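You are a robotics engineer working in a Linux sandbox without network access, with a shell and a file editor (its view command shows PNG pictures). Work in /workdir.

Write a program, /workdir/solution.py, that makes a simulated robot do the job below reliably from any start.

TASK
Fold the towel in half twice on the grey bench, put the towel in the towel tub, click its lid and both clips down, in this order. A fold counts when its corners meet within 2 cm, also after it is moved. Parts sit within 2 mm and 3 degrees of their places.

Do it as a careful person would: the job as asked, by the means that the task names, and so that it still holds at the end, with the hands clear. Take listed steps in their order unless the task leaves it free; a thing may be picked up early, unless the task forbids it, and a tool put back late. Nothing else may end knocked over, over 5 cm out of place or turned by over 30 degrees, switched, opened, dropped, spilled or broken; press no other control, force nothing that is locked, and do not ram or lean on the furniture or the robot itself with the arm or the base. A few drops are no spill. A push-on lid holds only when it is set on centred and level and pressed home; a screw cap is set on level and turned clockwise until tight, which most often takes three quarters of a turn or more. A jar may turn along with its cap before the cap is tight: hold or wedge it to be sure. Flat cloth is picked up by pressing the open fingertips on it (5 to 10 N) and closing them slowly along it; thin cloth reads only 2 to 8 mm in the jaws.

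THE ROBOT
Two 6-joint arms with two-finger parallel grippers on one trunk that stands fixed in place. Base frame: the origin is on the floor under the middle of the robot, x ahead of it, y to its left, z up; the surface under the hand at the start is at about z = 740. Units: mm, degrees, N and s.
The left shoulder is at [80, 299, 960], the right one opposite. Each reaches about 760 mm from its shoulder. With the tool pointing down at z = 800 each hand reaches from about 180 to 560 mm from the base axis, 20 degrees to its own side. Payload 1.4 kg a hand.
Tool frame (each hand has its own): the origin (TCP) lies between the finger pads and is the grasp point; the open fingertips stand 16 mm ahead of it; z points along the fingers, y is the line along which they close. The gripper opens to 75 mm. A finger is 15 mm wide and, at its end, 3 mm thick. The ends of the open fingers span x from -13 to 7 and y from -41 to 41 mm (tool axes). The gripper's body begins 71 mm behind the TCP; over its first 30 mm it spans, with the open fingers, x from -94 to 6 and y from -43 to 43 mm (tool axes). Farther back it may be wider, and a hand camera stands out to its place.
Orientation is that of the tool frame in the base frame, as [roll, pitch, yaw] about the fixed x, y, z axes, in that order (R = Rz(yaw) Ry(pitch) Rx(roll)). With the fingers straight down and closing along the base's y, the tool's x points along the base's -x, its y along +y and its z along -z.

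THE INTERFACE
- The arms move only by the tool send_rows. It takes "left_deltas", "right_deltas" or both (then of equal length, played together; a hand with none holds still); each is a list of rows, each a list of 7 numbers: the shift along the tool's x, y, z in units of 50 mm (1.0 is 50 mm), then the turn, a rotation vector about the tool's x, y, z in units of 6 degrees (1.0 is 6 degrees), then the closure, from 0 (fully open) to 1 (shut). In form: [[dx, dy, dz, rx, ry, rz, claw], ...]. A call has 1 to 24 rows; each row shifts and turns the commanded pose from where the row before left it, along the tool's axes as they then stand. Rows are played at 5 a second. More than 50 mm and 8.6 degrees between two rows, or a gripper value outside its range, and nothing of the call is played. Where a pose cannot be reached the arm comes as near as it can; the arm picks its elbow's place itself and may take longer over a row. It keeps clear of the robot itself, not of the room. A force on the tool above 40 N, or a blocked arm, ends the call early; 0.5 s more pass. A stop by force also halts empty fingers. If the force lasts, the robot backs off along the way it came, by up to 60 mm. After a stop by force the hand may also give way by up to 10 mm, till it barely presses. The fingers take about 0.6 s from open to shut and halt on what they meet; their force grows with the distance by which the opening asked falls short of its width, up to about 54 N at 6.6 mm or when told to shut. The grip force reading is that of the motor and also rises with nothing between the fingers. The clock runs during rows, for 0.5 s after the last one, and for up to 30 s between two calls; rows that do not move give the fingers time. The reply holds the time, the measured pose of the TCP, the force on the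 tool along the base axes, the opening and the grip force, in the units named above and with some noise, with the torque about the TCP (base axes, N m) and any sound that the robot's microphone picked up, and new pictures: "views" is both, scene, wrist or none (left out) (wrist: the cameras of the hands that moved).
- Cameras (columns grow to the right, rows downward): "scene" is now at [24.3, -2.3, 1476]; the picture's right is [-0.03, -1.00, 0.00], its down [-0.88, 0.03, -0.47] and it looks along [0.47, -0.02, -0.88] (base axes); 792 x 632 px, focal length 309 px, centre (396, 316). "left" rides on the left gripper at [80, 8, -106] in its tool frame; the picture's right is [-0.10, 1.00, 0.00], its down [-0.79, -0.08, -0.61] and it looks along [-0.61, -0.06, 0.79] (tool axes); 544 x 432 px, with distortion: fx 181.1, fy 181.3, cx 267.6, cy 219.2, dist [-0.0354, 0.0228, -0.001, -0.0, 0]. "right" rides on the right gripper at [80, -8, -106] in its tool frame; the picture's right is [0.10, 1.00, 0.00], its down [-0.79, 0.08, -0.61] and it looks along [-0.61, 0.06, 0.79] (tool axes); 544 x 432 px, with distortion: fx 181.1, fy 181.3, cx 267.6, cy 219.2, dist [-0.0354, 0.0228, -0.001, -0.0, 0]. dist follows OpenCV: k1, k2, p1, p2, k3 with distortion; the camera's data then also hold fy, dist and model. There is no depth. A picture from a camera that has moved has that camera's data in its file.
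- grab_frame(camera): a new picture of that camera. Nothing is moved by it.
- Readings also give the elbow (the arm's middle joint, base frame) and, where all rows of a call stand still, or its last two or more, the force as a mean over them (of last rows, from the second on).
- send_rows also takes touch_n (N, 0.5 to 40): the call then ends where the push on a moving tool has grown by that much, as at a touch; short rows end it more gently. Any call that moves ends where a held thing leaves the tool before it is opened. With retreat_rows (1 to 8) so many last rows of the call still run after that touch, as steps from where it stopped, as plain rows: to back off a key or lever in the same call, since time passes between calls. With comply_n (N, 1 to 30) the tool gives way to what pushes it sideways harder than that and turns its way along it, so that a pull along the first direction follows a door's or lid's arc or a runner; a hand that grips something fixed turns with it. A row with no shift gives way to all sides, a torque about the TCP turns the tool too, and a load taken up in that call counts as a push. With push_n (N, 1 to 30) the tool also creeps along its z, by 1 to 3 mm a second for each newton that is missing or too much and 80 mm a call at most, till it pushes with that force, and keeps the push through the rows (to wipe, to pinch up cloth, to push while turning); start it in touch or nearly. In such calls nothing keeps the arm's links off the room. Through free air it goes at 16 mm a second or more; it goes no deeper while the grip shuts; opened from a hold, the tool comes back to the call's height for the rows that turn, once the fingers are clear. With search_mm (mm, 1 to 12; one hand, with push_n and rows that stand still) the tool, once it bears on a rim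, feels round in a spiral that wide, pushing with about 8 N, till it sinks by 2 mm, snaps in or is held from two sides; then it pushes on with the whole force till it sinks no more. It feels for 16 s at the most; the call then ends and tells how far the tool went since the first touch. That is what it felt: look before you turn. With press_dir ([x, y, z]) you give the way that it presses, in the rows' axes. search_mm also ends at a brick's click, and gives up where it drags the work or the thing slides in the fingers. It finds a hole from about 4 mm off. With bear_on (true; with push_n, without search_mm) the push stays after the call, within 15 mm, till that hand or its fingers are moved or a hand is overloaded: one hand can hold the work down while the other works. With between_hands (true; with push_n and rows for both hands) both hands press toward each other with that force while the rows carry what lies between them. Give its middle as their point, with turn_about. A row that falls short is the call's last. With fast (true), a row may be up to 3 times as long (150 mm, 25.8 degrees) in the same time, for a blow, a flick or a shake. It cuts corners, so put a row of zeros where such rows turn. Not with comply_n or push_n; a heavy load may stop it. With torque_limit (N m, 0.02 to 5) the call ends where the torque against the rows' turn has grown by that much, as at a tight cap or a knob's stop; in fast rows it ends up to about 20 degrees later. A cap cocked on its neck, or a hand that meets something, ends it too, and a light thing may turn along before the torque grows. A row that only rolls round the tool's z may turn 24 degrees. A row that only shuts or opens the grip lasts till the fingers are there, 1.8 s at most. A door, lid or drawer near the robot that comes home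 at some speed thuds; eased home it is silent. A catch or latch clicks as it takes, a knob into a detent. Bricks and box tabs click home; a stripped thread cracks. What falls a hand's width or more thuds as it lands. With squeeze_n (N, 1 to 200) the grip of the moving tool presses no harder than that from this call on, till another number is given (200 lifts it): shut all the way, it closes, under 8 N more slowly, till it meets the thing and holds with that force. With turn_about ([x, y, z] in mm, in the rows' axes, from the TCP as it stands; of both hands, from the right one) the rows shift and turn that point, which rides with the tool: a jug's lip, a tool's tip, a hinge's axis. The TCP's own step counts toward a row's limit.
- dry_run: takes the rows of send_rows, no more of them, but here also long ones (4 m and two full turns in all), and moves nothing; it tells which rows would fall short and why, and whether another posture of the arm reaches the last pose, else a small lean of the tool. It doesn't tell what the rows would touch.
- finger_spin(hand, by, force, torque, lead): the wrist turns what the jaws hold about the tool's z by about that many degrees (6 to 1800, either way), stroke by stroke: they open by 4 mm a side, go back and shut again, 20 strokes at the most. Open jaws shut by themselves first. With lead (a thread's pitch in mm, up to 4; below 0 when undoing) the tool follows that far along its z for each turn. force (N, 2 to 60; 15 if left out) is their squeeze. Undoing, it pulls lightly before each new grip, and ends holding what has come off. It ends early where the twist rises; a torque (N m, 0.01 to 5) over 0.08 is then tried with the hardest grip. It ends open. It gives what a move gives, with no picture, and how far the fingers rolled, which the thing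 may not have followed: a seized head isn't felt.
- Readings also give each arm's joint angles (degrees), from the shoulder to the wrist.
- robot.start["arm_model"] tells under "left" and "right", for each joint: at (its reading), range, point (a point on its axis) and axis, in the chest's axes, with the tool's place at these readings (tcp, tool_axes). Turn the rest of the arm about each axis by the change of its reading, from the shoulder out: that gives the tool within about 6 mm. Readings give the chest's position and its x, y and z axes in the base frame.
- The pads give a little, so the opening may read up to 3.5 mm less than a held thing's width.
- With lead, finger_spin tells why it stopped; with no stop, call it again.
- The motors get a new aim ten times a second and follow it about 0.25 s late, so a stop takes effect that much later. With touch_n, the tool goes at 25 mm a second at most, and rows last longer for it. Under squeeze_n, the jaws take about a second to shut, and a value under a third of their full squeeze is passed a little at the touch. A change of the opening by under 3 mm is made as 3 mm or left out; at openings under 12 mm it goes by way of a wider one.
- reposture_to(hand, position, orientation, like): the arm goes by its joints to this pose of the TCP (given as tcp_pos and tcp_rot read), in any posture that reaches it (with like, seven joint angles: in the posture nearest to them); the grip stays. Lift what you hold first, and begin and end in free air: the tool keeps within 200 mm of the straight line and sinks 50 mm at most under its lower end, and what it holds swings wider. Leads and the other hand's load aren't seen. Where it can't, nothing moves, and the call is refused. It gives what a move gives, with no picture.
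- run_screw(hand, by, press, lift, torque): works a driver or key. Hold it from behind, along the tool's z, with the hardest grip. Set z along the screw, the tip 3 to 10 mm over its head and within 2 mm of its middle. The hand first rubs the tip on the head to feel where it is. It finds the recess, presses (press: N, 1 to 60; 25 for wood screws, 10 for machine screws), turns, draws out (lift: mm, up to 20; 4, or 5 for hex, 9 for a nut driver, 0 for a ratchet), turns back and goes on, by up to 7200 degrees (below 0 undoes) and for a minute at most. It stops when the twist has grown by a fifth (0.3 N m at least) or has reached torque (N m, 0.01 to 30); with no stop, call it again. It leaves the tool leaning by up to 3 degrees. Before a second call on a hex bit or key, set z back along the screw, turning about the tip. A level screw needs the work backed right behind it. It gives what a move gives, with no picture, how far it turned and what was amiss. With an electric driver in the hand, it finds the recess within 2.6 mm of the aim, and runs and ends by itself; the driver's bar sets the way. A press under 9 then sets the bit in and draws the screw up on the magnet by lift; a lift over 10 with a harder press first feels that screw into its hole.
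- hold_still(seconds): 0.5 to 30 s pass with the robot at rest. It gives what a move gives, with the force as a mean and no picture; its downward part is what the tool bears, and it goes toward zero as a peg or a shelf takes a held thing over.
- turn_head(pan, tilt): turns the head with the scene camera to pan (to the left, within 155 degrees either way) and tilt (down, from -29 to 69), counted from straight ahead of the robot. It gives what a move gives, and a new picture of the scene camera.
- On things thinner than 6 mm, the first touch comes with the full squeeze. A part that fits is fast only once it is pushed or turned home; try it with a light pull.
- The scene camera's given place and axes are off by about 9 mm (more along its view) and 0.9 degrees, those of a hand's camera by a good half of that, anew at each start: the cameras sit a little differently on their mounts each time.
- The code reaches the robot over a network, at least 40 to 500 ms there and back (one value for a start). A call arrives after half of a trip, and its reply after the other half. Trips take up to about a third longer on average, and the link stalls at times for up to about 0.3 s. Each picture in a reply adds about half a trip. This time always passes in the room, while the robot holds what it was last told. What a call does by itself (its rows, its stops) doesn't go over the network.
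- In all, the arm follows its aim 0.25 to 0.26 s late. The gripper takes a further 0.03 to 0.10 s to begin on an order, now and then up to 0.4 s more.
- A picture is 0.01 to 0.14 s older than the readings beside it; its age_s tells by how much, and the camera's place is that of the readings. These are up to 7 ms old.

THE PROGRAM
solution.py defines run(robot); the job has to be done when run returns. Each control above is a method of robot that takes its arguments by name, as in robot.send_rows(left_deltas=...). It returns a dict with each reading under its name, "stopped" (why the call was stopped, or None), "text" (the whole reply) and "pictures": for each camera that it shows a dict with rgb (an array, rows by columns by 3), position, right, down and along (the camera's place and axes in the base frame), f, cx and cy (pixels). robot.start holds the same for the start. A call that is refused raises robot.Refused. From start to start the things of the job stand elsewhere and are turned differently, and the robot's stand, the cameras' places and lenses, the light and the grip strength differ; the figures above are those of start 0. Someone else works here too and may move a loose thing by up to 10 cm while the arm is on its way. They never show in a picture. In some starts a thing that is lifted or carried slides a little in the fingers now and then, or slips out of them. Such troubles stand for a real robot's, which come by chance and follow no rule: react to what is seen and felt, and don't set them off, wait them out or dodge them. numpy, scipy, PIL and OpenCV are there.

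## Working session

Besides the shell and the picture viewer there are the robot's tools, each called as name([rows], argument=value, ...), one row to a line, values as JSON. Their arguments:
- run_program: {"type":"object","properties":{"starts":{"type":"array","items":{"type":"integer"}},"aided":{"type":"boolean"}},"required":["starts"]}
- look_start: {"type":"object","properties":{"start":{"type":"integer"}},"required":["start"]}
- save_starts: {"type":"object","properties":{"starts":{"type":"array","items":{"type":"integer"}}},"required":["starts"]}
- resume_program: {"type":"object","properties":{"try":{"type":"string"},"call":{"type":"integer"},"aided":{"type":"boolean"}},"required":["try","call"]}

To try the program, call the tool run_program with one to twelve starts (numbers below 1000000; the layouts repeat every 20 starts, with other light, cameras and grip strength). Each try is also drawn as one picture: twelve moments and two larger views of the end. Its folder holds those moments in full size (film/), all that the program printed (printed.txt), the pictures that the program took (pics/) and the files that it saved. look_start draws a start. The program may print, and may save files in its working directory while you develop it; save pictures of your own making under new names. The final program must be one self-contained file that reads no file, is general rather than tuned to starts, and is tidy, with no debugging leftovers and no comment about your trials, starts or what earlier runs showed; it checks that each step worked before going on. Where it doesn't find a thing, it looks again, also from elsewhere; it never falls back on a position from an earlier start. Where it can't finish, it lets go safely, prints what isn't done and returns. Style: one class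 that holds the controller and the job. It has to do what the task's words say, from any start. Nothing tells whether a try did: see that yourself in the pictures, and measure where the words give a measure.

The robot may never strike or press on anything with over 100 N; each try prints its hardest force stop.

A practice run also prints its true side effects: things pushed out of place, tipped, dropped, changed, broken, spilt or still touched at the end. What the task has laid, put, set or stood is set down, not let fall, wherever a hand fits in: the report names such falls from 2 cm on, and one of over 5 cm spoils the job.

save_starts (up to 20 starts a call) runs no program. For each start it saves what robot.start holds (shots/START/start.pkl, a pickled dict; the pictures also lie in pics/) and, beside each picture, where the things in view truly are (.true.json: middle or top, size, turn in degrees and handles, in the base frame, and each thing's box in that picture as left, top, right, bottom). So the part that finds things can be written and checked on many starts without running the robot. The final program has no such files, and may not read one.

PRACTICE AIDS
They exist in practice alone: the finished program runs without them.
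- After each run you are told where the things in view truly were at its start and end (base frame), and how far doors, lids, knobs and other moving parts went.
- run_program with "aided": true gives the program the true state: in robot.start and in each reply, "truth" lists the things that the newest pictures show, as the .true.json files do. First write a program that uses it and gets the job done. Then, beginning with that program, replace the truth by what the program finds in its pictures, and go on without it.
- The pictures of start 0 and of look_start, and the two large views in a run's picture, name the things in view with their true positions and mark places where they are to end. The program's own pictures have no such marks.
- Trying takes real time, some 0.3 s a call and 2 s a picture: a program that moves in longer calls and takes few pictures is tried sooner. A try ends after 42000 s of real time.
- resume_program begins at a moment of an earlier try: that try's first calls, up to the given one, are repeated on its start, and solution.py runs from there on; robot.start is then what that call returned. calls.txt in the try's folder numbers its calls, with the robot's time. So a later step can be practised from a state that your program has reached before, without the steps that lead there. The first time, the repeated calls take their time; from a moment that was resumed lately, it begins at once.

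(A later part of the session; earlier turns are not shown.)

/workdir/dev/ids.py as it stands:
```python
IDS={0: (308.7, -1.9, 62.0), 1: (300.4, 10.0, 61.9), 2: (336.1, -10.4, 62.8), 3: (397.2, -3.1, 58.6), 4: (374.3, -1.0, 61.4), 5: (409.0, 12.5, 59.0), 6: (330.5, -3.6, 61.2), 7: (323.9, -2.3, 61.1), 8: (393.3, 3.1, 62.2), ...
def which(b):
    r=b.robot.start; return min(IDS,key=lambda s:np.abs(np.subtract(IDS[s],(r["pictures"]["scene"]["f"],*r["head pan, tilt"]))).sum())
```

```bash
cd /workdir/dev; cat lid.py; cat e8.py; cat mk.sh
```

```text
    # ---- Finding things ----

    def find_tub(self, view):
        rough = self.sight_tub(view)
        if rough is None:
            return False
        self.suppose("tub", rough)
        return self.refine(view, ("tub",), (3, 2, 1.5))[0] > 0.25

    def find_lid(self, view, height=0.0):
        rough = self.sight_lid(view, height)
        if rough is None:
            return False
        self.suppose("lid", rough)
        return self.refine(view, ("lid",), (4, 2, 2))[0] > 0.25

    # ---- The lid ----

    def handle_grip(self, p, R, yaw, tilt):
        """The hand's pose on the handle of a lid at this pose, with the hand's heading nearest to yaw."""
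        yaw += wrapped(heading(R[:, 0]) - yaw, 90)
        return p + Z * HANDLE_GRIP, facing(yaw, tilt, yaw)

    def carry_lid(self, p, R):
        """The waypoint that brings the held lid from where it was last seen to this pose."""
        (lid_p, lid_R), aim = self.held
        turn = R @ lid_R.T
        return dict(p=p + turn @ (aim["p"] - lid_p), R=turn @ aim["R"])

    def see_held_lid(self, grip, *cameras):
        tip, R = self.pose("left")
        p, R = tip + R @ grip[0], R @ grip[1]
        yaw = heading(R[:, 0])
        self.suppose("lid", (*(p - Z * BENCH), *turn_of(R @ turned(-Z * yaw))[:2], yaw), (4, 4, 3, 2, 2, 2))
        fits = [self.refine(self.view(name), ("lid",), (4, 2, 2) if name == "scene" else (14, 8, 4, 2))[0] for name in cameras]
        self.held = self.lid_pose(), self.aim["left"]
        return fits

    def clip_path(self, p, R, side, opening=58.0, roll=30.0):
        """Waypoints that sweep a clip down with one fingertip and bring the other to rest on the lid."""
        outward = side * R[:, 0]
        yaw = wrapped(heading(outward) + 90, 180)
        lean = turned(np.cross(Z, outward) * roll)
        pivot = p + outward * CLIP_PIVOT[0] + Z * CLIP_PIVOT[1]
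        points = [pivot + outward * out + Z * up - lean @ outward * opening / 2
                  for out, up in ((22, 55), (22, 15), (22, -4), (18, -15), (11, -23))]
        tilt = next((t for t in range(10, 46, 5) if all(self.reaches("left", q, lean @ facing(yaw, t, yaw)) for q in points)), None)
        return tilt and [dict(p=q, R=lean @ facing(yaw, tilt, yaw), opening=opening) for q in points]
O=np.zeros(3)
def st(b,tag):
    T=b.robot.truth; t,l,a,c=[T[k] for k in('towel tub','blue tub lid','left tub clip','right tub clip')]
    print('ST',b.n(),tag,'tub',t['centre'][:2],t['yaw'],t['tilt'],'lid-tub',(np.array(a['pivot'])+c['pivot'])/2-[*t['centre'][:2],799],wrapped(l['yaw']-t['yaw'],180),l['tilt'],'clips',a['now'],c['now'],'op',b.reply['left_opening'],'F',b.reply['left_wrist_force'],'err',b.pose('left')[0]-b.aim['left']['p'])
def main(b):
    sid=which(b)
    miss,wig,N,op,roll={0:((0,0,0),0,15,58,30),1:((4,0,0),6,15,58,30),3:((0,-4,0),6,20,58,30),5:((0,0,0),6,10,58,30),7:((0,0,0),0,15,48,38),9:((-5,5,0),8,15,70,25),12:((0,0,3),6,10,48,38),15:((0,0,0),6,20,48,38)}[sid]
    V=[b.view(h,b.robot.start['pictures'][h]) for h in HANDS]
    b.park(*HANDS); v=b.view('scene'); print(b.find_lid(v),b.find_tub(v)); b.trace_towel(v)
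    for w in V: b.refine(w,('lid','towel'),(40,25,15,8,4,2))
    tp,tR=b.tub_pose(); seat=over(tp,SEAT); ty=wrapped(heading(tR[:,0]),90); cross=abs(tR[0,0])>.7
    tilt=b.leaning('left',[seat+Z*(HANDLE_GRIP+30)],ty,ty,20); print('tilt',tilt,cross)
    b.move(45,8,hold=2,left=[dict(p=np.array([330,400,960.]),R=facing(20,10,20)),dict(p=over(tp-toward(ty)*40,150),R=facing(ty,tilt+5,ty))])
    print('tubview',b.refine(b.view('left'),('lid','tub'),(14,8,4,2)))
    if cross:
        R=facing(ty,20,ty); q=tp-toward(ty)*110
        b.move(20,left=[dict(p=over(q+toward(ty)*25,90),R=R),dict(p=over(q+toward(ty)*25,44))]); b.move(6,left=[dict(p=over(q-toward(ty)*8,44)),dict(p=over(q+toward(ty)*8,48))]); st(b,'pulled')
        b.move(30,hold=2,left=[dict(p=over(q,100)),dict(p=over(tp-toward(ty)*50,150),R=facing(ty,tilt+5,ty))])
        b.suppose('tub',b.state[b.slots['tub']]-[*toward(ty)[:2]*14,0],(10,5,3)); print('tubview',b.refine(b.view('left'),('lid','tub'),(14,8,4,2)))
        tp,tR=b.tub_pose(); seat=over(tp,SEAT); ty=wrapped(heading(tR[:,0]),90); tilt=b.leaning('left',[seat+Z*(HANDLE_GRIP+30)],ty,ty,20)
    print('est',tp,heading(tR[:,0]),b.lid_pose()[0],b.robot.truth['blue tub lid']['centre'])
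    p,R=b.handle_grip(*b.lid_pose(),-90*cross,tilt)
    b.move(45,8,hold=2,left=dict(p=p+Z*110,R=R)); print('lidview',b.refine(b.view('left'),('lid','tub'),(14,8,4,2)))
    p,R=b.handle_grip(*b.lid_pose(),-90*cross,tilt); home=b.lid_pose(); tp,tR=b.tub_pose(); seat=over(tp,SEAT)
    b.move(20,hold=1,left=[dict(p=p+Z*35,R=R,opening=45 if cross else 75),dict(p=p+Z*10),dict(p=p)]); st(b,'down'); b.move(left=dict(opening=0)); st(b,'shut')
    tip,Rh=b.pose('left'); grip=(Rh.T@(home[0]-tip),Rh.T@home[1])
    b.move(15,hold=1,left=dict(p=p+Z*95)); print(b.see_held_lid(grip,'left'),b.state[b.slots['lid']]); st(b,'lift')
    lidR=turned(Z*(ty-heading(R[:,2])))@home[1]
    b.move(20,6,hold=2,left=[b.carry_lid(seat+Z*45,lidR),b.carry_lid(seat+Z*25,lidR)])
    for z in (17,15):
        print(b.see_held_lid(grip,'left','scene'),b.lid_pose()[0]-seat,turn_of(b.lid_pose()[1]@lidR.T)); st(b,'over')
        b.move(8,hold=1,left=b.carry_lid(seat+Z*z,lidR))
    st(b,'over'); s2=seat+[*miss[:2],0]; R2=turned(Z*miss[2])@lidR
    b.move(4,left=[b.carry_lid(s2+Z*15,R2),b.carry_lid(s2,R2),dict(force=-Z*2)]); st(b,'set')
    if wig:
        for k in range(2):
            b.move(left=[b.carry_lid(s2+toward(a)*wig*(k+1),R2) for a in range(0,400,40)]+[b.carry_lid(s2,R2)]); st(b,'wiggle')
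    for F in (8,16,25):
        b.move(left=dict(force=-Z*F)); st(b,F)
        if b.heard: break
    b.move(left=dict(force=-Z*1)); print(b.see_held_lid(grip,'left','scene'),b.lid_pose()[0]-seat,turn_of(b.lid_pose()[1]@lidR.T)); st(b,'pressed')
    wp,wR=seat,lidR
    if cross: wp,wR=over(home[0]+X*60,SEAT),home[1]
    while not all(b.clip_path(wp,wR,s,op,roll) for s in (1,-1)): wp=wp-X*10
    print('work',wp-seat)
    if np.linalg.norm(wp-seat)>1:
        b.move(12,5,hold=1,left=[b.carry_lid(seat+(wp-seat)*.4,lidR),b.carry_lid(wp,wR)]); st(b,'pulled'); b.see_held_lid(grip,'left')
    p=b.aim['left']['p']; b.move(left=[dict(force=O),dict(opening=75),{},{},dict(p=p+Z*110-X*10)],hold=1)
    x=b.state[b.slots['lid']]; b.suppose('lid',(*x[:2],SEAT,0,0,x[5]),(8,8,.1,.05,.05,4)); print(b.refine(b.view('left'),('lid',),(14,8,4,2)))
    for side in (1,-1):
        P=b.clip_path(*b.lid_pose(),side,op,roll)
        if not P: print('no path'); continue
        b.move(30,8,left=[{**P[0],'p':P[0]['p']+Z*20},P[0]]); b.pic('left'); b.move(6,left=P[1:]); st(b,'swept'); b.move(left=dict(force=-Z*N)); st(b,'bear'); b.pic('left','scene')
        for d in (8,14,20):
            b.move(left=[dict(opening=op-d,p=P[-1]['p']+Z*.5*(k%2)) for k in range(3)]); st(b,'squeeze')
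        b.pic('left')
        b.move(left=[dict(opening=op+10),{},dict(force=O),P[0],dict(p=P[0]['p']+Z*20)]); st(b,'off')
    b.park('left'); b.pic('scene'); st(b,'end')
cd /workdir/dev; cat core.py lid.py exp.py arm0.py ids.py $@ > ../solution.py; python3 -m py_compile ../solution.py; date
```

```bash
cd /workdir/dev; cat e9.py; cat exp.py; cat fake.py; cat sl.sh tw.sh
```

```text
O=np.zeros(3)
def survey(b):
    V=[b.view(h,b.robot.start['pictures'][h]) for h in HANDS]
    b.park(*HANDS); v=b.view('scene'); b.find_lid(v); b.find_tub(v); b.trace_towel(v)
    for w in V: b.refine(w,('lid','towel'),(40,25,15,8,4,2))
    return v
def pinch(b,g,R,op,force=7,rate=8):
    hs=list(g)
    b.move(15,**{h:[dict(p=g[h]+Z*12,R=R[h],opening=op),dict(p=g[h]+Z*5),dict(p=g[h]),dict(force=-Z*force)] for h in hs})
    for k in range(3):
        o={h:b.reply[h+'_opening'] for h in hs}; n=max(1,int(np.ceil(max(o.values())/rate)))
        ok=b.move(**{h:[dict(p=g[h],R=R[h],force=-Z*force,opening=o[h])]*(k>0)+[dict(p=g[h]+Z*.6*(i%2),opening=x) for i,x in enumerate(np.linspace(o[h],0,n+1))][1:] for h in hs}); b.tw('pinch')
        if ok: break
        for h in hs: b.aim[h]['opening']=b.reply[h+'_opening']
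    b.pic(*hs)
def fit(b,h,p,R,way,Q=np.eye(3)):
    for k in range(0,60,2):
        S=Q@turned(toward(way-90)*k)@R
        if b.reaches(h,p,S): return dict(p=p,R=S,force=O)
    print('unreachable',h,p); return dict(p=p,R=Q@R,force=O)
def fold1(b,v,overhang):
    op=40
    c=np.c_[b.sight_towel(v),np.full(4,741.)]; u=unit(c[1]-c[0]+c[2]-c[3]); w=np.cross(Z,u); a=heading(u)
    p=c[1]+w*110-u*25; R=facing(a,b.leaning('right',[p+u*50+Z*50],a,a),a); gl=(c[2]+c[3])/2-w*30; RL=facing(a-90,b.leaning('left',[gl+Z*90],a-90,a-90),a-90)
    b.move(45,8,hold=1,right=[dict(p=np.array([380,-380,920.]),R=facing(-10,10)),dict(p=p+Z*70,R=R)],left=[dict(p=np.array([330,330,950.]),R=facing(-20)),dict(p=gl+Z*90,R=RL,opening=op)])
    for h in HANDS: b.refine(b.view(h),('lid','towel'),(25,15,8,4,2))
    b.move(12,right=[dict(p=p+Z*10),dict(p=p),dict(force=-Z*3),dict(force=-Z*3+u*2.5),dict(p=p+u*32),dict(force=O),dict(p=p+u*32+Z*30)])
    T0=b.robot.start['truth']; b.off=(np.c_[b.sight_towel(v),np.full(4,741.)]-np.array([x for x in T0 if x['name']=='towel'][0]['own_corners'])).mean(0)*[1,1,0]
    b.ye=[x for x in T0 if x['name']=='grey bench'][0]['top'][1]-640+b.off[1]
    b.tw('smooth'); c=b.corners()+b.off; c[:,2]=741; u=unit(c[1]-c[0]+c[2]-c[3]); w=np.cross(Z,u); a=heading(u); print('off',b.off)
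    g={'right':(c[0]+c[1])/2+w*40,'left':(c[2]+c[3])/2-w*30}; R={'left':RL,'right':facing(a+90)}
    b.move(45,8,right=dict(p=g['right']+Z*50,R=R['right'],opening=op),left=dict(p=g['left']+Z*50)); b.pic(*HANDS)
    c=b.corners()+b.off; c[:,2]=741; g={'right':(c[0]+c[1])/2+w*40,'left':(c[2]+c[3])/2-w*30}
    pinch(b,g,R,op)
    span=np.linalg.norm(g['left']-g['right']); yr=b.ye-overhang+40; ys={'right':yr,'left':yr+span}; L=130; x0=295; S={'left':-90,'right':90}
    def path(P): return {h:[fit(b,h,over((x,ys[h]),z),facing(S[h]),S[h]) for x,z in P] for h in HANDS}
    P=path([(x0,L+25)])
    b.move(20,hold=1,**{h:[dict(force=O),fit(b,h,g[h]+Z*90,R[h],S[h]),fit(b,h,g[h]+Z*150-X*25,R[h],S[h])]+P[h] for h in HANDS}); b.tw('hang')
    e=x0+65+L-22
    b.move(14,**path([(x0+15,L+3),(x0+65,L-22),(e-10,10),(e,8)]))
    P=path([(e+30,14),(e+30,60)])
    b.move(15,**{h:[dict(opening=30),{}]+P[h] for h in HANDS}); b.tw('fold1'); b.pic(*HANDS)
def R_at(b,x,y,z,roll=0,least=0): return fit(b,'right',over((x,y),z),facing(0,least),0,turned(X*roll))
def face(b,x):
    ye=b.ye; R=turned(X*65)@facing(0,30)
    b.move(35,8,right=[dict(p=over((x,ye-70),60),R=R,opening=75),dict(p=over((x,ye-45),-8))]); b.pic('right')
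    b.move(10,hold=1,right=[dict(p=over((x,ye+4),-8)),dict(p=over((x,ye+4),8),opening=50)]); b.pic('right')
    b.move(hold=1,right=[dict(p=over((x,ye+1),6),opening=30),dict(p=over((x,ye-2),5),opening=15),dict(p=over((x,ye-4),4),opening=0)]); b.tw('face'); b.pic('right')
def main(b):
    sid=which(b)
    k2,p2,roll,k3,p3={0:('A',45,0,'face',55),1:('A',45,35,'corner',25),20:('A',32,0,'corner',31),21:('A',32,35,'face',35),16:('F',74,0,'corner',25),36:('F',74,20,'corner',31),12:('F',74,0,'edge',50),4:('F',55,10,'corner',20),
        32:('M',62,0,'corner',28),24:('M',75,0,'edge',50),6:('SF',74,0,'face',70),26:('SA',45,0,'corner',28)}[sid]
    fold1(b,survey(b),30 if 'F' in k2 or k3=='face' else -5)
    b.move(45,8,left=dict(p=np.array([300,230,900.]),R=facing(-45,15,-45),opening=75),right=dict(p=np.array([380,-230,850.]),R=facing(20,10,20)))
    c=b.corners()+b.off; yl=c[2:,1].mean(); yr=yl-357; ym=(yl+yr)/2; xl=c[2:,0].mean(); xr=c[:2,0].mean(); r='right'
    if k2 in('A','SA'):
        op=p2+10; g=R_at(b,xl+72,yl-p2+op/2,1); b.move(35,8,right={**g,'p':g['p']+Z*50,'opening':op}); b.pic(r); pinch(b,{r:g['p']},{r:g['R']},op); rad=179-p2
    if 'F' in k2: face(b,xr+p2); rad=179-25
    if k2 in('A','F'):
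        s=1 if k2=='A' else -1; xa,xb=(xl+72,xr+72) if s>0 else (xr+p2,xl+p2); r0=0 if s>0 else 55
        def arc(A): return [R_at(b,xa+(xb-xa)*t/180,ym+s*rad*np.cos(np.radians(t)),11+.8*rad*np.sin(np.radians(t)),r0*(1-t/180)**2-roll*t/180*-s,20 if s<0 else 0) for t in A]
        b.move(18,right=[dict(force=O)]+arc([15,40,65,90])); b.tw('up'); b.pic(r)
        b.move(15,right=arc([115,140,160])); b.tw('over'); b.pic(r)
        b.move(10,right=arc([180])); b.tw('down'); b.pic(r); p=b.aim[r]['p']
        b.move(right=dict(opening=36)); b.tw('open'); b.pic(r)
        b.move(12,right=[dict(p=p-Y*s*(179-rad+15)+Z*5),dict(p=p-Y*s*(179-rad+15)+Z*70)]); side=-s
    elif k2=='M':
        g=R_at(b,(xl+xr)/2+68,ym,2); x=g['p'][0]; b.move(35,8,right={**g,'p':g['p']+Z*50,'opening':p2}); pinch(b,{r:g['p']},{r:g['R']},p2,9); L=179-p2/2; y0=yl
        b.move(20,hold=1,right=[dict(force=O),R_at(b,x,ym,100),R_at(b,x,ym+30,L+40),R_at(b,x,y0,L+40)]); b.tw('hang'); b.pic(r)
        e=y0-80-L+20
        b.move(14,right=[R_at(b,x,y0-15,L+20),R_at(b,x,y0-80,L-20),R_at(b,x,e+10,12),R_at(b,x,e,10)]); b.tw('down'); b.pic(r)
        b.move(15,right=[dict(opening=30),{},R_at(b,x,e-35,20),R_at(b,x,e-35,70)]); side=1
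    else:
        s=1 if k2=='SA' else -1; x=b.aim[r]['p'][0]; y0=yl if s>0 else b.ye+10; L=179+rad
        b.move(25,hold=1,right=[dict(force=O),R_at(b,x,ym+s*130,80,0 if s>0 else 25,20),R_at(b,x,ym,220,0,20),R_at(b,x,ym,L+20,0,20),R_at(b,x,y0,L+20,0,20)]); b.tw('hang'); b.pic(r,'scene')
        b.move(15,right=[R_at(b,x,y0-s*15,L+3,0,20),R_at(b,x,y0-s*65,L-22,0,20),R_at(b,x,y0-s*225,L-190,0,20)]); b.tw('turn'); b.pic(r)
        c=b.corners()+b.off; F=c[:2].mean(0) if s>0 else c[2:].mean(0); y=F[1]-s*(179-rad); x=F[0]+72
        b.move(15,right=[R_at(b,x,y-s*60,85,0,20),R_at(b,x,y-s*8,30,0 if s>0 else 30,20),R_at(b,x,y,11,0 if s>0 else 30,20)]); b.tw('down'); b.pic(r); p=b.aim[r]['p']
        b.move(12,right=[dict(opening=36),{},dict(p=p+Y*s*(179-rad+15)+Z*5),dict(p=p+Y*s*(179-rad+15)+Z*70)]); side=s; k3='edge' if k3=='face' else k3
    b.tw('fold2'); b.pic(r)
    D=(b.corners()+b.off).mean(0); h=r
    if k3=='corner':
        way=-45*side; h='left' if side>0 else r; op=min(75,2*p3+14); g=fit(b,h,over(D+toward(way)*p3,0),facing(way,10,way),way); L=232-p3; R0=facing(way,10,way); tw=way
        b.move(40,8,**{r:dict(p=np.array([330,-330,900.]),R=facing(0)),h:{**g,'p':g['p']+Z*70,'opening':op}}); b.pic(h); pinch(b,{h:g['p']},{h:g['R']},op,6)
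    else:
        way=-90*side; R0=facing(0,10); tw=0
        if k3=='face': face(b,D[0]+p3); L=155; R0=facing(0,30)
        else:
            g=R_at(b,D[0]+p3,D[1]-side*(42-29),1); b.move(35,8,right={**g,'p':g['p']+Z*50,'opening':58}); b.pic(r); pinch(b,{r:g['p']},{r:g['R']},58); L=140
    p=b.aim[h]['p']; d=toward(way); sh=40 if k3=='face' else 0
    def at(s,z): return fit(b,h,over(p+d*s,z),R0,tw)
    b.move(18,**{h:[dict(force=O),at(25,80)]}); b.tw('half'); b.pic(h)
    b.move(20,hold=2,**{h:[at(L*.6,L),at(L+sh,L+50)]}); b.tw('hang'); b.pic(h,'scene')
    b.move(14,**{h:[at(L+sh-10,L+25),at(L+sh-70,L-15),at(sh-25,15),at(sh-30,5)]}); b.tw('laid'); b.pic(h)
    b.move(12,**{h:[dict(opening=20),dict(opening=40),dict(opening=60),{},at(sh-50,20),at(sh-50,80)]}); b.tw('moved'); b.pic(h,'scene')


import pickle,time,builtins,traceback
np.set_printoptions(precision=1,suppress=True,linewidth=200)
def print(*a):
    with open('log.txt','a') as f: builtins.print(*a,file=f)
class Rec:
    def __init__(s,r): s.r=r; s.start=dict(r.start); s.start.setdefault('arm_model',ARM0); s.Refused=r.Refused; s.log=[('start',{},s.start)]; s.truth={}; s.note(s.start)
    def note(s,r):
        for x in r.get('truth') or []:
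            if 'top' not in x: s.truth[x['name']]=x
    def __getattr__(s,n):
        def f(**k):
            r=getattr(s.r,n)(**k); s.log.append((n,k,r)); s.note(r)
            e=[l[:160] for l in r['text'].split('\n') if not l.startswith(('left_','right_','chest','t:','head','stops so')) and 'joints allow' not in l]
            if any(e) and n!='grab_frame': print('   >>',len(s.log)-1,e)
            return r
        return f
class Exp(TowelPacker):
    def __init__(s,robot):
        super().__init__(Rec(robot)); s.t0=time.time(); s.snaps={}
    def n(s): return '#%d t%.0f r%.0f'%(len(s.robot.log)-1,s.reply['t'],time.time()-s.t0)
    def snap(s,tag): s.snaps[tag]=(len(s.robot.log)-1,pickle.dumps({k:v for k,v in s.__dict__.items() if k not in('robot','reply','snaps','tracing','t0')})); print('SNAP',tag,s.n())
    def corners(s): return np.array(s.robot.truth['towel']['own_corners'])
    def tw(s,tag):
        if 'towel' not in s.robot.truth: return
        t=s.robot.truth['towel']; c=s.corners(); d=lambda i,j:int(np.linalg.norm(c[i]-c[j]))
        print('TW',s.n(),tag,c.astype(int).tolist(),'d01,32,03,12:',d(0,1),d(3,2),d(0,3),d(1,2),'top',t['top_z'],t['lies_open'],'op',s.reply['left_opening'],s.reply['right_opening'])
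    def pic(s,*cams):
        for c in cams: s.robot.grab_frame(camera=c)
    def save(s): pickle.dump((s.robot.log,s.snaps),open('log.pkl','wb'))
def run(robot):
    b=Exp(robot)
    try: main(b)
    except Exception: print(traceback.format_exc())
    finally: b.save()
# kinematic stand-in for the robot: catches programming errors before a real run
import sys,pickle,numpy as np,os,importlib.util
from scipy.spatial.transform import Rotation as Rot
sp=importlib.util.spec_from_file_location('sol','/workdir/solution.py'); S=importlib.util.module_from_spec(sp); sp.loader.exec_module(S)
L=pickle.load(open(sys.argv[1]+'/log.pkl','rb'))[0]
class Fake:
    class Refused(Exception): pass
    start=L[0][2]
    def __init__(s):
        s.r=dict(s.start); s.k=S.TowelPacker(s); s.pics={c:[r['pictures'][c] for n,_,r in L[1:] if c in r['pictures']] for c in ('scene','left','right')}
    def send_rows(s,**k):
        r=dict(s.r); r['text']=''
        for h in S.HANDS:
            p=np.array(r[h+'_tcp_pos']); R=Rot.from_euler('xyz',r[h+'_tcp_rot'],degrees=True).as_matrix(); q=np.array(r[h+'_joint angles'])[S.JOINTS]
            for row in k.get(h+'_deltas',[]):
                p=p+R@row[:3]*50; R=R@S.turned(np.array(row[3:6])*6); r[h+'_opening']=max(2,75*(1-row[6])); q,e=s.k.inverse(h,p+16*R[:,2],R,q); n=len(k[h+'_deltas'])
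                if e>1 or q[2]<17: print('reach',h,p,q,e)
            r[h+'_tcp_pos']=p.tolist(); r[h+'_tcp_rot']=Rot.from_matrix(R).as_euler('xyz',degrees=True).tolist(); r[h+'_joint angles']=np.insert(q,2,0).tolist()
        r['t']+=n*.2+.7; s.r=r; return r
    def grab_frame(s,camera):
        P=s.pics[camera]; return dict(text='',pictures={camera:P.pop(0) if len(P)>1 else P[0]})
if len(sys.argv)>3: S.which=lambda b:int(sys.argv[3])
os.makedirs('/tmp/fk',exist_ok=True); os.chdir('/tmp/fk'); open('log.txt','w').close(); S.Exp.save=lambda s:0
S.run(Fake()); print(''.join(l[:22]+'\n' if l.startswith('TW') else l for l in open('log.txt').readlines()[-int(sys.argv[2]):]))
sed -E 's/ t[0-9]+ r[0-9]+//; s/np.float64//g; s/\.0\b//g; s/([0-9]\.[0-9]{2})[0-9]+/\1/g; s/^(ST|TW) //; s/  +/ /g; s/out of reach, approached as far as the arm can//; s/, /,/g; s/\. / /g; s/\.\]/]/g' $1
r=$1; shift
for s in $@; do echo -n "== $s: "; sh /workdir/dev/sl.sh /workdir/runs/${r}_start$s/log.txt | grep -vE "^off|smooth|SNAP" | sed -E 's/ \[\[.*\]\] d01,32,03,12://; s/^#[0-9]+ //; s/top [0-9.]+ //; s/ op / o/; s/; the commanded.*//; s/stopped in row//' | cut -c1-90 | tr '\n' '|'; echo; done
```

```bash
cd /workdir/dev; sh tw.sh 012 0 1 20 21 16 36 12 4 32 6; ls ../runs/012_start0 ../runs/012_start0/pics ../runs/012_start0/film; cat mont.py; df -h /workdir | tail -1
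```

```text
== 0: pinch 261 260 357 358 0.9 o2.2 1.9|hang 6 9 354 354 0.1 o2.2 1.9|fold1 6 3 358 358 0.49 o30.1 30.1|pinch 5 4 354 354 0.47 o75 5|up 5 7 228 227 0.29 o75 4.7|over 5 8 88 85 0.25 o75 4.7|down 5 7 61 61 0.25 o75 4.7|open 6 38 21 53 0.26 o75 35.6|fold2 5 7 4 12 0.27 o75 35.6|face 6 4 4 9 0.26 o75 35.6|half 7 13 7 21 0.17 o75 4|hang 6 15 8 22 0.07 o75 4|laid 8 15 6 23 0.24 o75 4|moved 4 3 3 8 0.26 o75 60.1|
== 1: pinch 262 261 357 359 0.89 o1.9 1.9|hang 5 13 355 356 0.08 o1.9 1.9|fold1 7 10 356 359 0.5 o30.1 29.8|pinch 7 11 354 354 0.48 o74.7 6.2|up 6 8 219 215 0.3 o74.7 5.9|over 6 9 83 81 0.26 o74.7 5.6|down 6 13 58 60 0.27 o74.7 5.6|open 7 8 3 9 0.26 o74.7 35.6|fold2 5 7 4 8 0.27 o74.7 35.6| >> 38 [' 4 (right hand): the held thing left the tool|pinch 8 3 15 24 0.25 o74.7 31.6| >> 39 [' 5 (right hand): the held thing left the tool|pinch 18 7 13 30 0.23 o74.7 16.1|pinch 21 6 11 32 0.23 o74.7 4.7|half 111 7 10 124 0.22 o74.7 4.7|hang 217 6 11 231 0.12 o74.7 4.7|laid 71 7 11 75 0.2 o74.7 4.7|moved 72 4 12 80 0.22 o74.7 59.5|
== 20: pinch 262 260 358 358 0.9 o2.1 2.1|hang 11 12 355 356 0.11 o2.1 2.1|fold1 7 7 357 358 0.51 o30 30|pinch 5 10 356 356 0.48 o74.7 5.1|up 5 118 245 196 0.34 o74.7 2.1|over 5 74 93 140 0.27 o74.7 2.1|down 5 87 57 141 0.27 o74.7 2.1|open 5 83 60 141 0.27 o74.7 36.3|fold2 5 168 25 141 0.29 o74.7 36.3|pinch 23 124 28 93 0.22 o74.7 6.9|half 16 141 37 106 0.2 o74.7 6.3|hang 19 128 24 96 0.16 o74.7 6.3|laid 23 146 25 121 0.25 o74.7 6.3|moved 12 158 22 137 0.27 o74.7 60.3|
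== 21: pinch 261 260 358 358 0.9 o2.2 1.9|hang 8 8 356 358 0.1 o2.2 1.9|fold1 7 5 357 358 0.5 o30.1 30|pinch 7 4 356 357 0.47 o75 2.4|up 7 51 228 201 0.29 o75 2.2|over 7 43 54 89 0.24 o75 2.2|down 7 34 58 88 0.24 o75 2.2|open 7 34 58 89 0.24 o75 36|fold2 7 64 34 35 0.27 o75 36.1|face 7 52 24 34 0.26 o75 36.6| >> 41 [' 5 (right hand): the held thing left the tool|half 6 60 32 29 0.25 o75 3.3|hang 5 58 32 29 0.12 o75 3.3|laid 11 35 32 16 0.24 o75 3.3|moved 5 58 35 35 0.26 o75 60.1|
== 16: pinch 262 262 356 358 0.9 o2.2 2|hang 8 15 355 356 0.1 o2.2 2|fold1 8 5 356 358 0.5 o30.2 30|face 8 5 357 359 0.5 o75 35.2|up 8 5 246 248 0.29 o75 2.4|over 9 5 79 83 0.24 o75 2.4|down 14 5 45 46 0.24 o75 2.4|open 8 5 30 24 0.26 o75 36.4|fold2 7 5 26 18 0.28 o75 36.4|pinch 17 8 19 17 0.24 o4.6 36.4|half 17 8 19 16 0.2 o4.6 36.4|hang 17 8 19 17 0.12 o4.6 36.4|laid 19 8 19 17 0.21 o4.6 36.4|moved 13 10 19 17 0.23 o59.6 36.4|
== 36: pinch 262 261 357 358 0.89 o2 2|hang 7 9 354 357 0.1 o2 2|fold1 5 5 356 357 0.49 o29.9 29.9|face 5 5 356 358 0.5 o74.8 36.1|up 23 5 236 252 0.31 o74.8 2.4|over 5 5 60 64 0.26 o74.8 2.4|down 7 5 19 23 0.26 o74.8 2.4|open 6 5 7 7 0.26 o74.8 35.4|fold2 6 5 6 7 0.27 o74.8 35.4|pinch 19 8 11 28 0.2 o6.2 35.4|half 19 9 10 27 0.15 o5.9 35.4|hang 19 7 10 27 0.13 o5.9 35.4|laid 19 9 10 28 0.17 o5.9 35.4|moved 11 17 6 24 0.19 o59.6 35.4|
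== 12: pinch 245 244 357 356 0.84 o2.2 1.9|hang 10 44 335 341 0.16 o2.2 1.9|fold1 16 2 357 356 0.5 o30 30|face 17 2 358 357 0.51 o74.9 38.6|up 19 2 245 248 0.3 o74.9 2.4|over 19 2 53 56 0.25 o74.9 2.4|down 23 2 25 21 0.26 o74.9 2.4|open 31 2 24 17 0.27 o74.9 36.5|fold2 25 2 23 12 0.28 o74.9 36.5| >> 39 [' 4 (right hand): the held thing left the tool|pinch 28 2 23 19 0.27 o74.9 27.4|pinch 28 8 19 25 0.24 o74.9 7.7|half 27 16 24 24 0.19 o74.9 6.7|hang 29 15 25 26 0.09 o74.9 6.7|laid 35 5 18 30 0.23 o74.9 5.5|moved 23 2 32 25 0.27 o74.9 60.5|
== 4: pinch 262 265 358 359 0.9 o2 2|hang 8 35 342 355 0.12 o2 2|fold1 12 18 357 358 0.51 o30 30|face 11 18 358 358 0.52 o75 37|up 10 19 229 230 0.29 o75 2.5|over 11 18 72 79 0.24 o75 2.5|down 11 18 32 41 0.26 o75 2.5|open 8 18 26 33 0.27 o75 36.5|fold2 6 18 22 26 0.28 o75 36.5|pinch 7 10 26 15 0.25 o3.2 36.5|half 12 82 24 84 0.23 o3.2 36.5|hang 12 231 24 218 0.14 o3.2 36.5|laid 13 46 25 67 0.2 o3.2 36.5|moved 4 39 32 72 0.22 o60.2 36.5|
== 32: pinch 261 264 356 357 0.89 o2.1 1.8|hang 34 38 350 345 0.1 o2.1 1.8|fold1 47 32 357 356 0.52 o30 30|pinch 46 29 308 312 0.46 o75 3.3|hang 39 15 40 19 0.09 o75 3.3|down 50 15 36 34 0.25 o75 3.6|fold2 50 15 35 34 0.27 o75 30.6|pinch 31 3 18 27 0.22 o6.3 30.6|half 28 8 10 30 0.18 o4.2 30.6|hang 28 7 10 29 0.11 o4.2 30.6|laid 31 7 9 30 0.21 o4.2 30.6|moved 45 14 30 32 0.24 o60.3 30.6|
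== 6: pinch 260 261 357 359 0.88 o2.1 1.8|hang 6 6 356 356 0.08 o2.1 1.8|fold1 7 6 356 359 0.52 o30 30|face 7 6 356 359 0.53 o75 35.1|hang 7 3 355 356 0.05 o75 2.4|turn 7 8 264 268 0.33 o75 2.4|down 8 8 39 36 0.26 o75 2.4|fold2 7 8 10 9 0.27 o75 36.6|pinch 30 13 45 13 0.26 o75 9.6|half 31 89 120 14 0.22 o75 4.8|hang 28 169 199 14 0.11 o75 4.8|laid 22 141 138 11 0.22 o75 4.8|moved 9 112 112 6 0.18 o75 59.7|
../runs/012_start0:
calls.txt
film
film.png
log.pkl
log.txt
pics
printed.txt
solution.py

../runs/012_start0/film:
00_0s.png
01_4s.png
02_16s.png
03_23s.png
04_39s.png
05_45s.png
06_59s.png
07_66s.png
08_77s.png
09_82s.png
10_92s.png
11_92s.png

../runs/012_start0/pics:
000_left.json
000_left.png
000_right.json
000_right.png
000_scene.json
000_scene.png
002_scene.json
002_scene.png
005_left.json
005_left.png
006_right.json
006_right.png
010_left.json
010_left.png
011_right.json
011_right.png
015_right.json
015_right.png
016_left.json
016_left.png
022_left.json
022_left.png
023_right.json
023_right.png
027_right.json
027_right.png
031_right.json
031_right.png
033_right.json
033_right.png
036_right.json
036_right.png
038_right.json
038_right.png
040_right.json
040_right.png
043_right.json
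043_right.png
045_right.json
045_right.png
048_right.json
048_right.png
050_right.json
050_right.png
053_right.json
053_right.png
055_right.json
055_right.png
056_scene.json
056_scene.png
059_right.json
059_right.png
061_right.json
061_right.png
062_scene.json
062_scene.png
import sys
from PIL import Image, ImageDraw
# usage: mont.py out cols scale file[:l,t,r,b] ...
out,cols,sc=sys.argv[1],int(sys.argv[2]),float(sys.argv[3]); ims=[]
for a in sys.argv[4:]:
    f,*c=a.split(':'); im=Image.open(f).convert('RGB')
    if c: im=im.crop(tuple(map(int,c[0].split(','))))
    k=sc if len(c)<2 else float(c[1])
    im=im.resize((int(im.width*k),int(im.height*k)),Image.BICUBIC); ImageDraw.Draw(im).text((3,3),f.split('/')[-1],fill='red'); ims.append(im)
w=max(i.width for i in ims);h=max(i.height for i in ims)
W=Image.new('RGB',(w*cols,h*((len(ims)+cols-1)//cols)))
for i,im in enumerate(ims): W.paste(im,(i%cols*w,i//cols*h))
W.save(out)
/dev/vda        252G  3.5G   78G   5% /
```

```bash
cd /workdir/dev; sh sl.sh ../runs/012_start0/log.txt; cat ../runs/012_start0/calls.txt | cut -c1-80 | head -70
```

```text
#6 smooth [[268,-290,743],[565,-284,741],[556,74,741],[260,63,741]] d01,32,03,12: 297 296 353 358 top 745 0.99 op 40.3 75
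off [ 1.7 1.8 -0 ]
#11 pinch [[286,-291,744],[547,-283,741],[538,75,741],[278,66,741]] d01,32,03,12: 261 260 357 358 top 757 0.9 op 2.2 1.9
#14 hang [[308,-317,759],[314,-315,760],[301,39,755],[292,37,755]] d01,32,03,12: 6 9 354 354 top 907 0.1 op 2.2 1.9
#16 fold1 [[331,-321,743],[335,-319,738],[336,39,741],[334,37,742]] d01,32,03,12: 6 3 358 358 top 752 0.49 op 30.1 30.1
#23 pinch [[330,-310,745],[333,-308,741],[345,46,741],[341,44,743]] d01,32,03,12: 5 4 354 354 top 766 0.47 op 75 5
#25 up [[330,-311,745],[334,-310,741],[346,-109,847],[341,-109,852]] d01,32,03,12: 5 7 228 227 top 874 0.29 op 75 4.7
#27 over [[330,-311,745],[334,-310,741],[341,-235,781],[337,-234,788]] d01,32,03,12: 5 8 88 85 top 809 0.25 op 75 4.7
#29 down [[330,-311,745],[334,-310,741],[337,-249,748],[333,-250,754]] d01,32,03,12: 5 7 61 61 top 772 0.25 op 75 4.7
#31 open [[330,-311,746],[334,-310,741],[334,-267,772],[328,-305,767]] d01,32,03,12: 6 38 21 53 top 772 0.26 op 75 35.6
#33 fold2 [[330,-311,744],[334,-310,741],[329,-310,752],[327,-314,746]] d01,32,03,12: 5 7 4 12 top 761 0.27 op 75 35.6
#39 face [[330,-313,745],[334,-311,741],[329,-313,749],[327,-316,747]] d01,32,03,12: 6 4 4 9 top 761 0.26 op 75 35.6
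#41 half [[331,-272,842],[336,-275,838],[332,-254,843],[328,-266,846]] d01,32,03,12: 7 13 7 21 top 846 0.17 op 75 4
#43 hang [[334,-105,967],[339,-107,964],[336,-85,969],[331,-99,972]] d01,32,03,12: 6 15 8 22 top 972 0.07 op 75 4
#46 laid [[341,-284,773],[347,-289,771],[340,-267,776],[337,-282,778]] d01,32,03,12: 8 15 6 23 top 778 0.24 op 75 4
#48 moved [[338,-309,745],[340,-309,741],[337,-306,748],[335,-309,747]] d01,32,03,12: 4 3 3 8 top 757 0.26 op 75 60.1
1 4.0 s send_rows
2 4.3 s grab_frame
3 10.7 s send_rows
4 11.0 s grab_frame
5 11.5 s grab_frame
6 16.1 s send_rows
7 19.4 s send_rows
8 19.6 s grab_frame
9 19.9 s grab_frame
10 22.7 s send_rows
11 26.1 s send_rows
12 26.4 s grab_frame
13 26.8 s grab_frame
14 31.7 s send_rows
15 36.0 s send_rows
16 39.4 s send_rows
17 39.6 s grab_frame
18 40.0 s grab_frame
19 42.7 s send_rows
20 45.1 s send_rows
21 45.3 s grab_frame
22 48.0 s send_rows
23 50.6 s send_rows
24 50.9 s grab_frame
25 55.2 s send_rows
26 55.4 s grab_frame
27 58.5 s send_rows
28 58.8 s grab_frame
29 60.5 s send_rows
30 60.7 s grab_frame
31 62.0 s send_rows
32 62.2 s grab_frame
33 65.5 s send_rows
34 65.8 s grab_frame
35 69.1 s send_rows
36 69.3 s grab_frame
37 71.8 s send_rows
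38 72.1 s grab_frame
39 73.8 s send_rows
40 74.0 s grab_frame
41 77.1 s send_rows
42 77.4 s grab_frame
43 81.1 s send_rows
44 81.3 s grab_frame
45 81.7 s grab_frame
46 86.8 s send_rows
47 87.1 s grab_frame
48 91.0 s send_rows
49 91.2 s grab_frame
50 91.6 s grab_frame
```

```bash
cd /workdir; P=runs/012_start0/pics; python3 dev/mont.py pics/z.png 3 1 $P/005_left.png $P/006_right.png $P/010_left.png $P/011_right.png $P/016_left.png $P/015_right.png $P/022_left.png $P/023_right.png $P/027_right.png; python3 dev/mont.py pics/z2.png 4 0.85 $P/031_right.png $P/033_right.png $P/036_right.png $P/038_right.png $P/040_right.png $P/043_right.png $P/045_right.png $P/048_right.png $P/050_right.png $P/053_right.png $P/055_right.png $P/059_right.png
```

```text
(no output)
```

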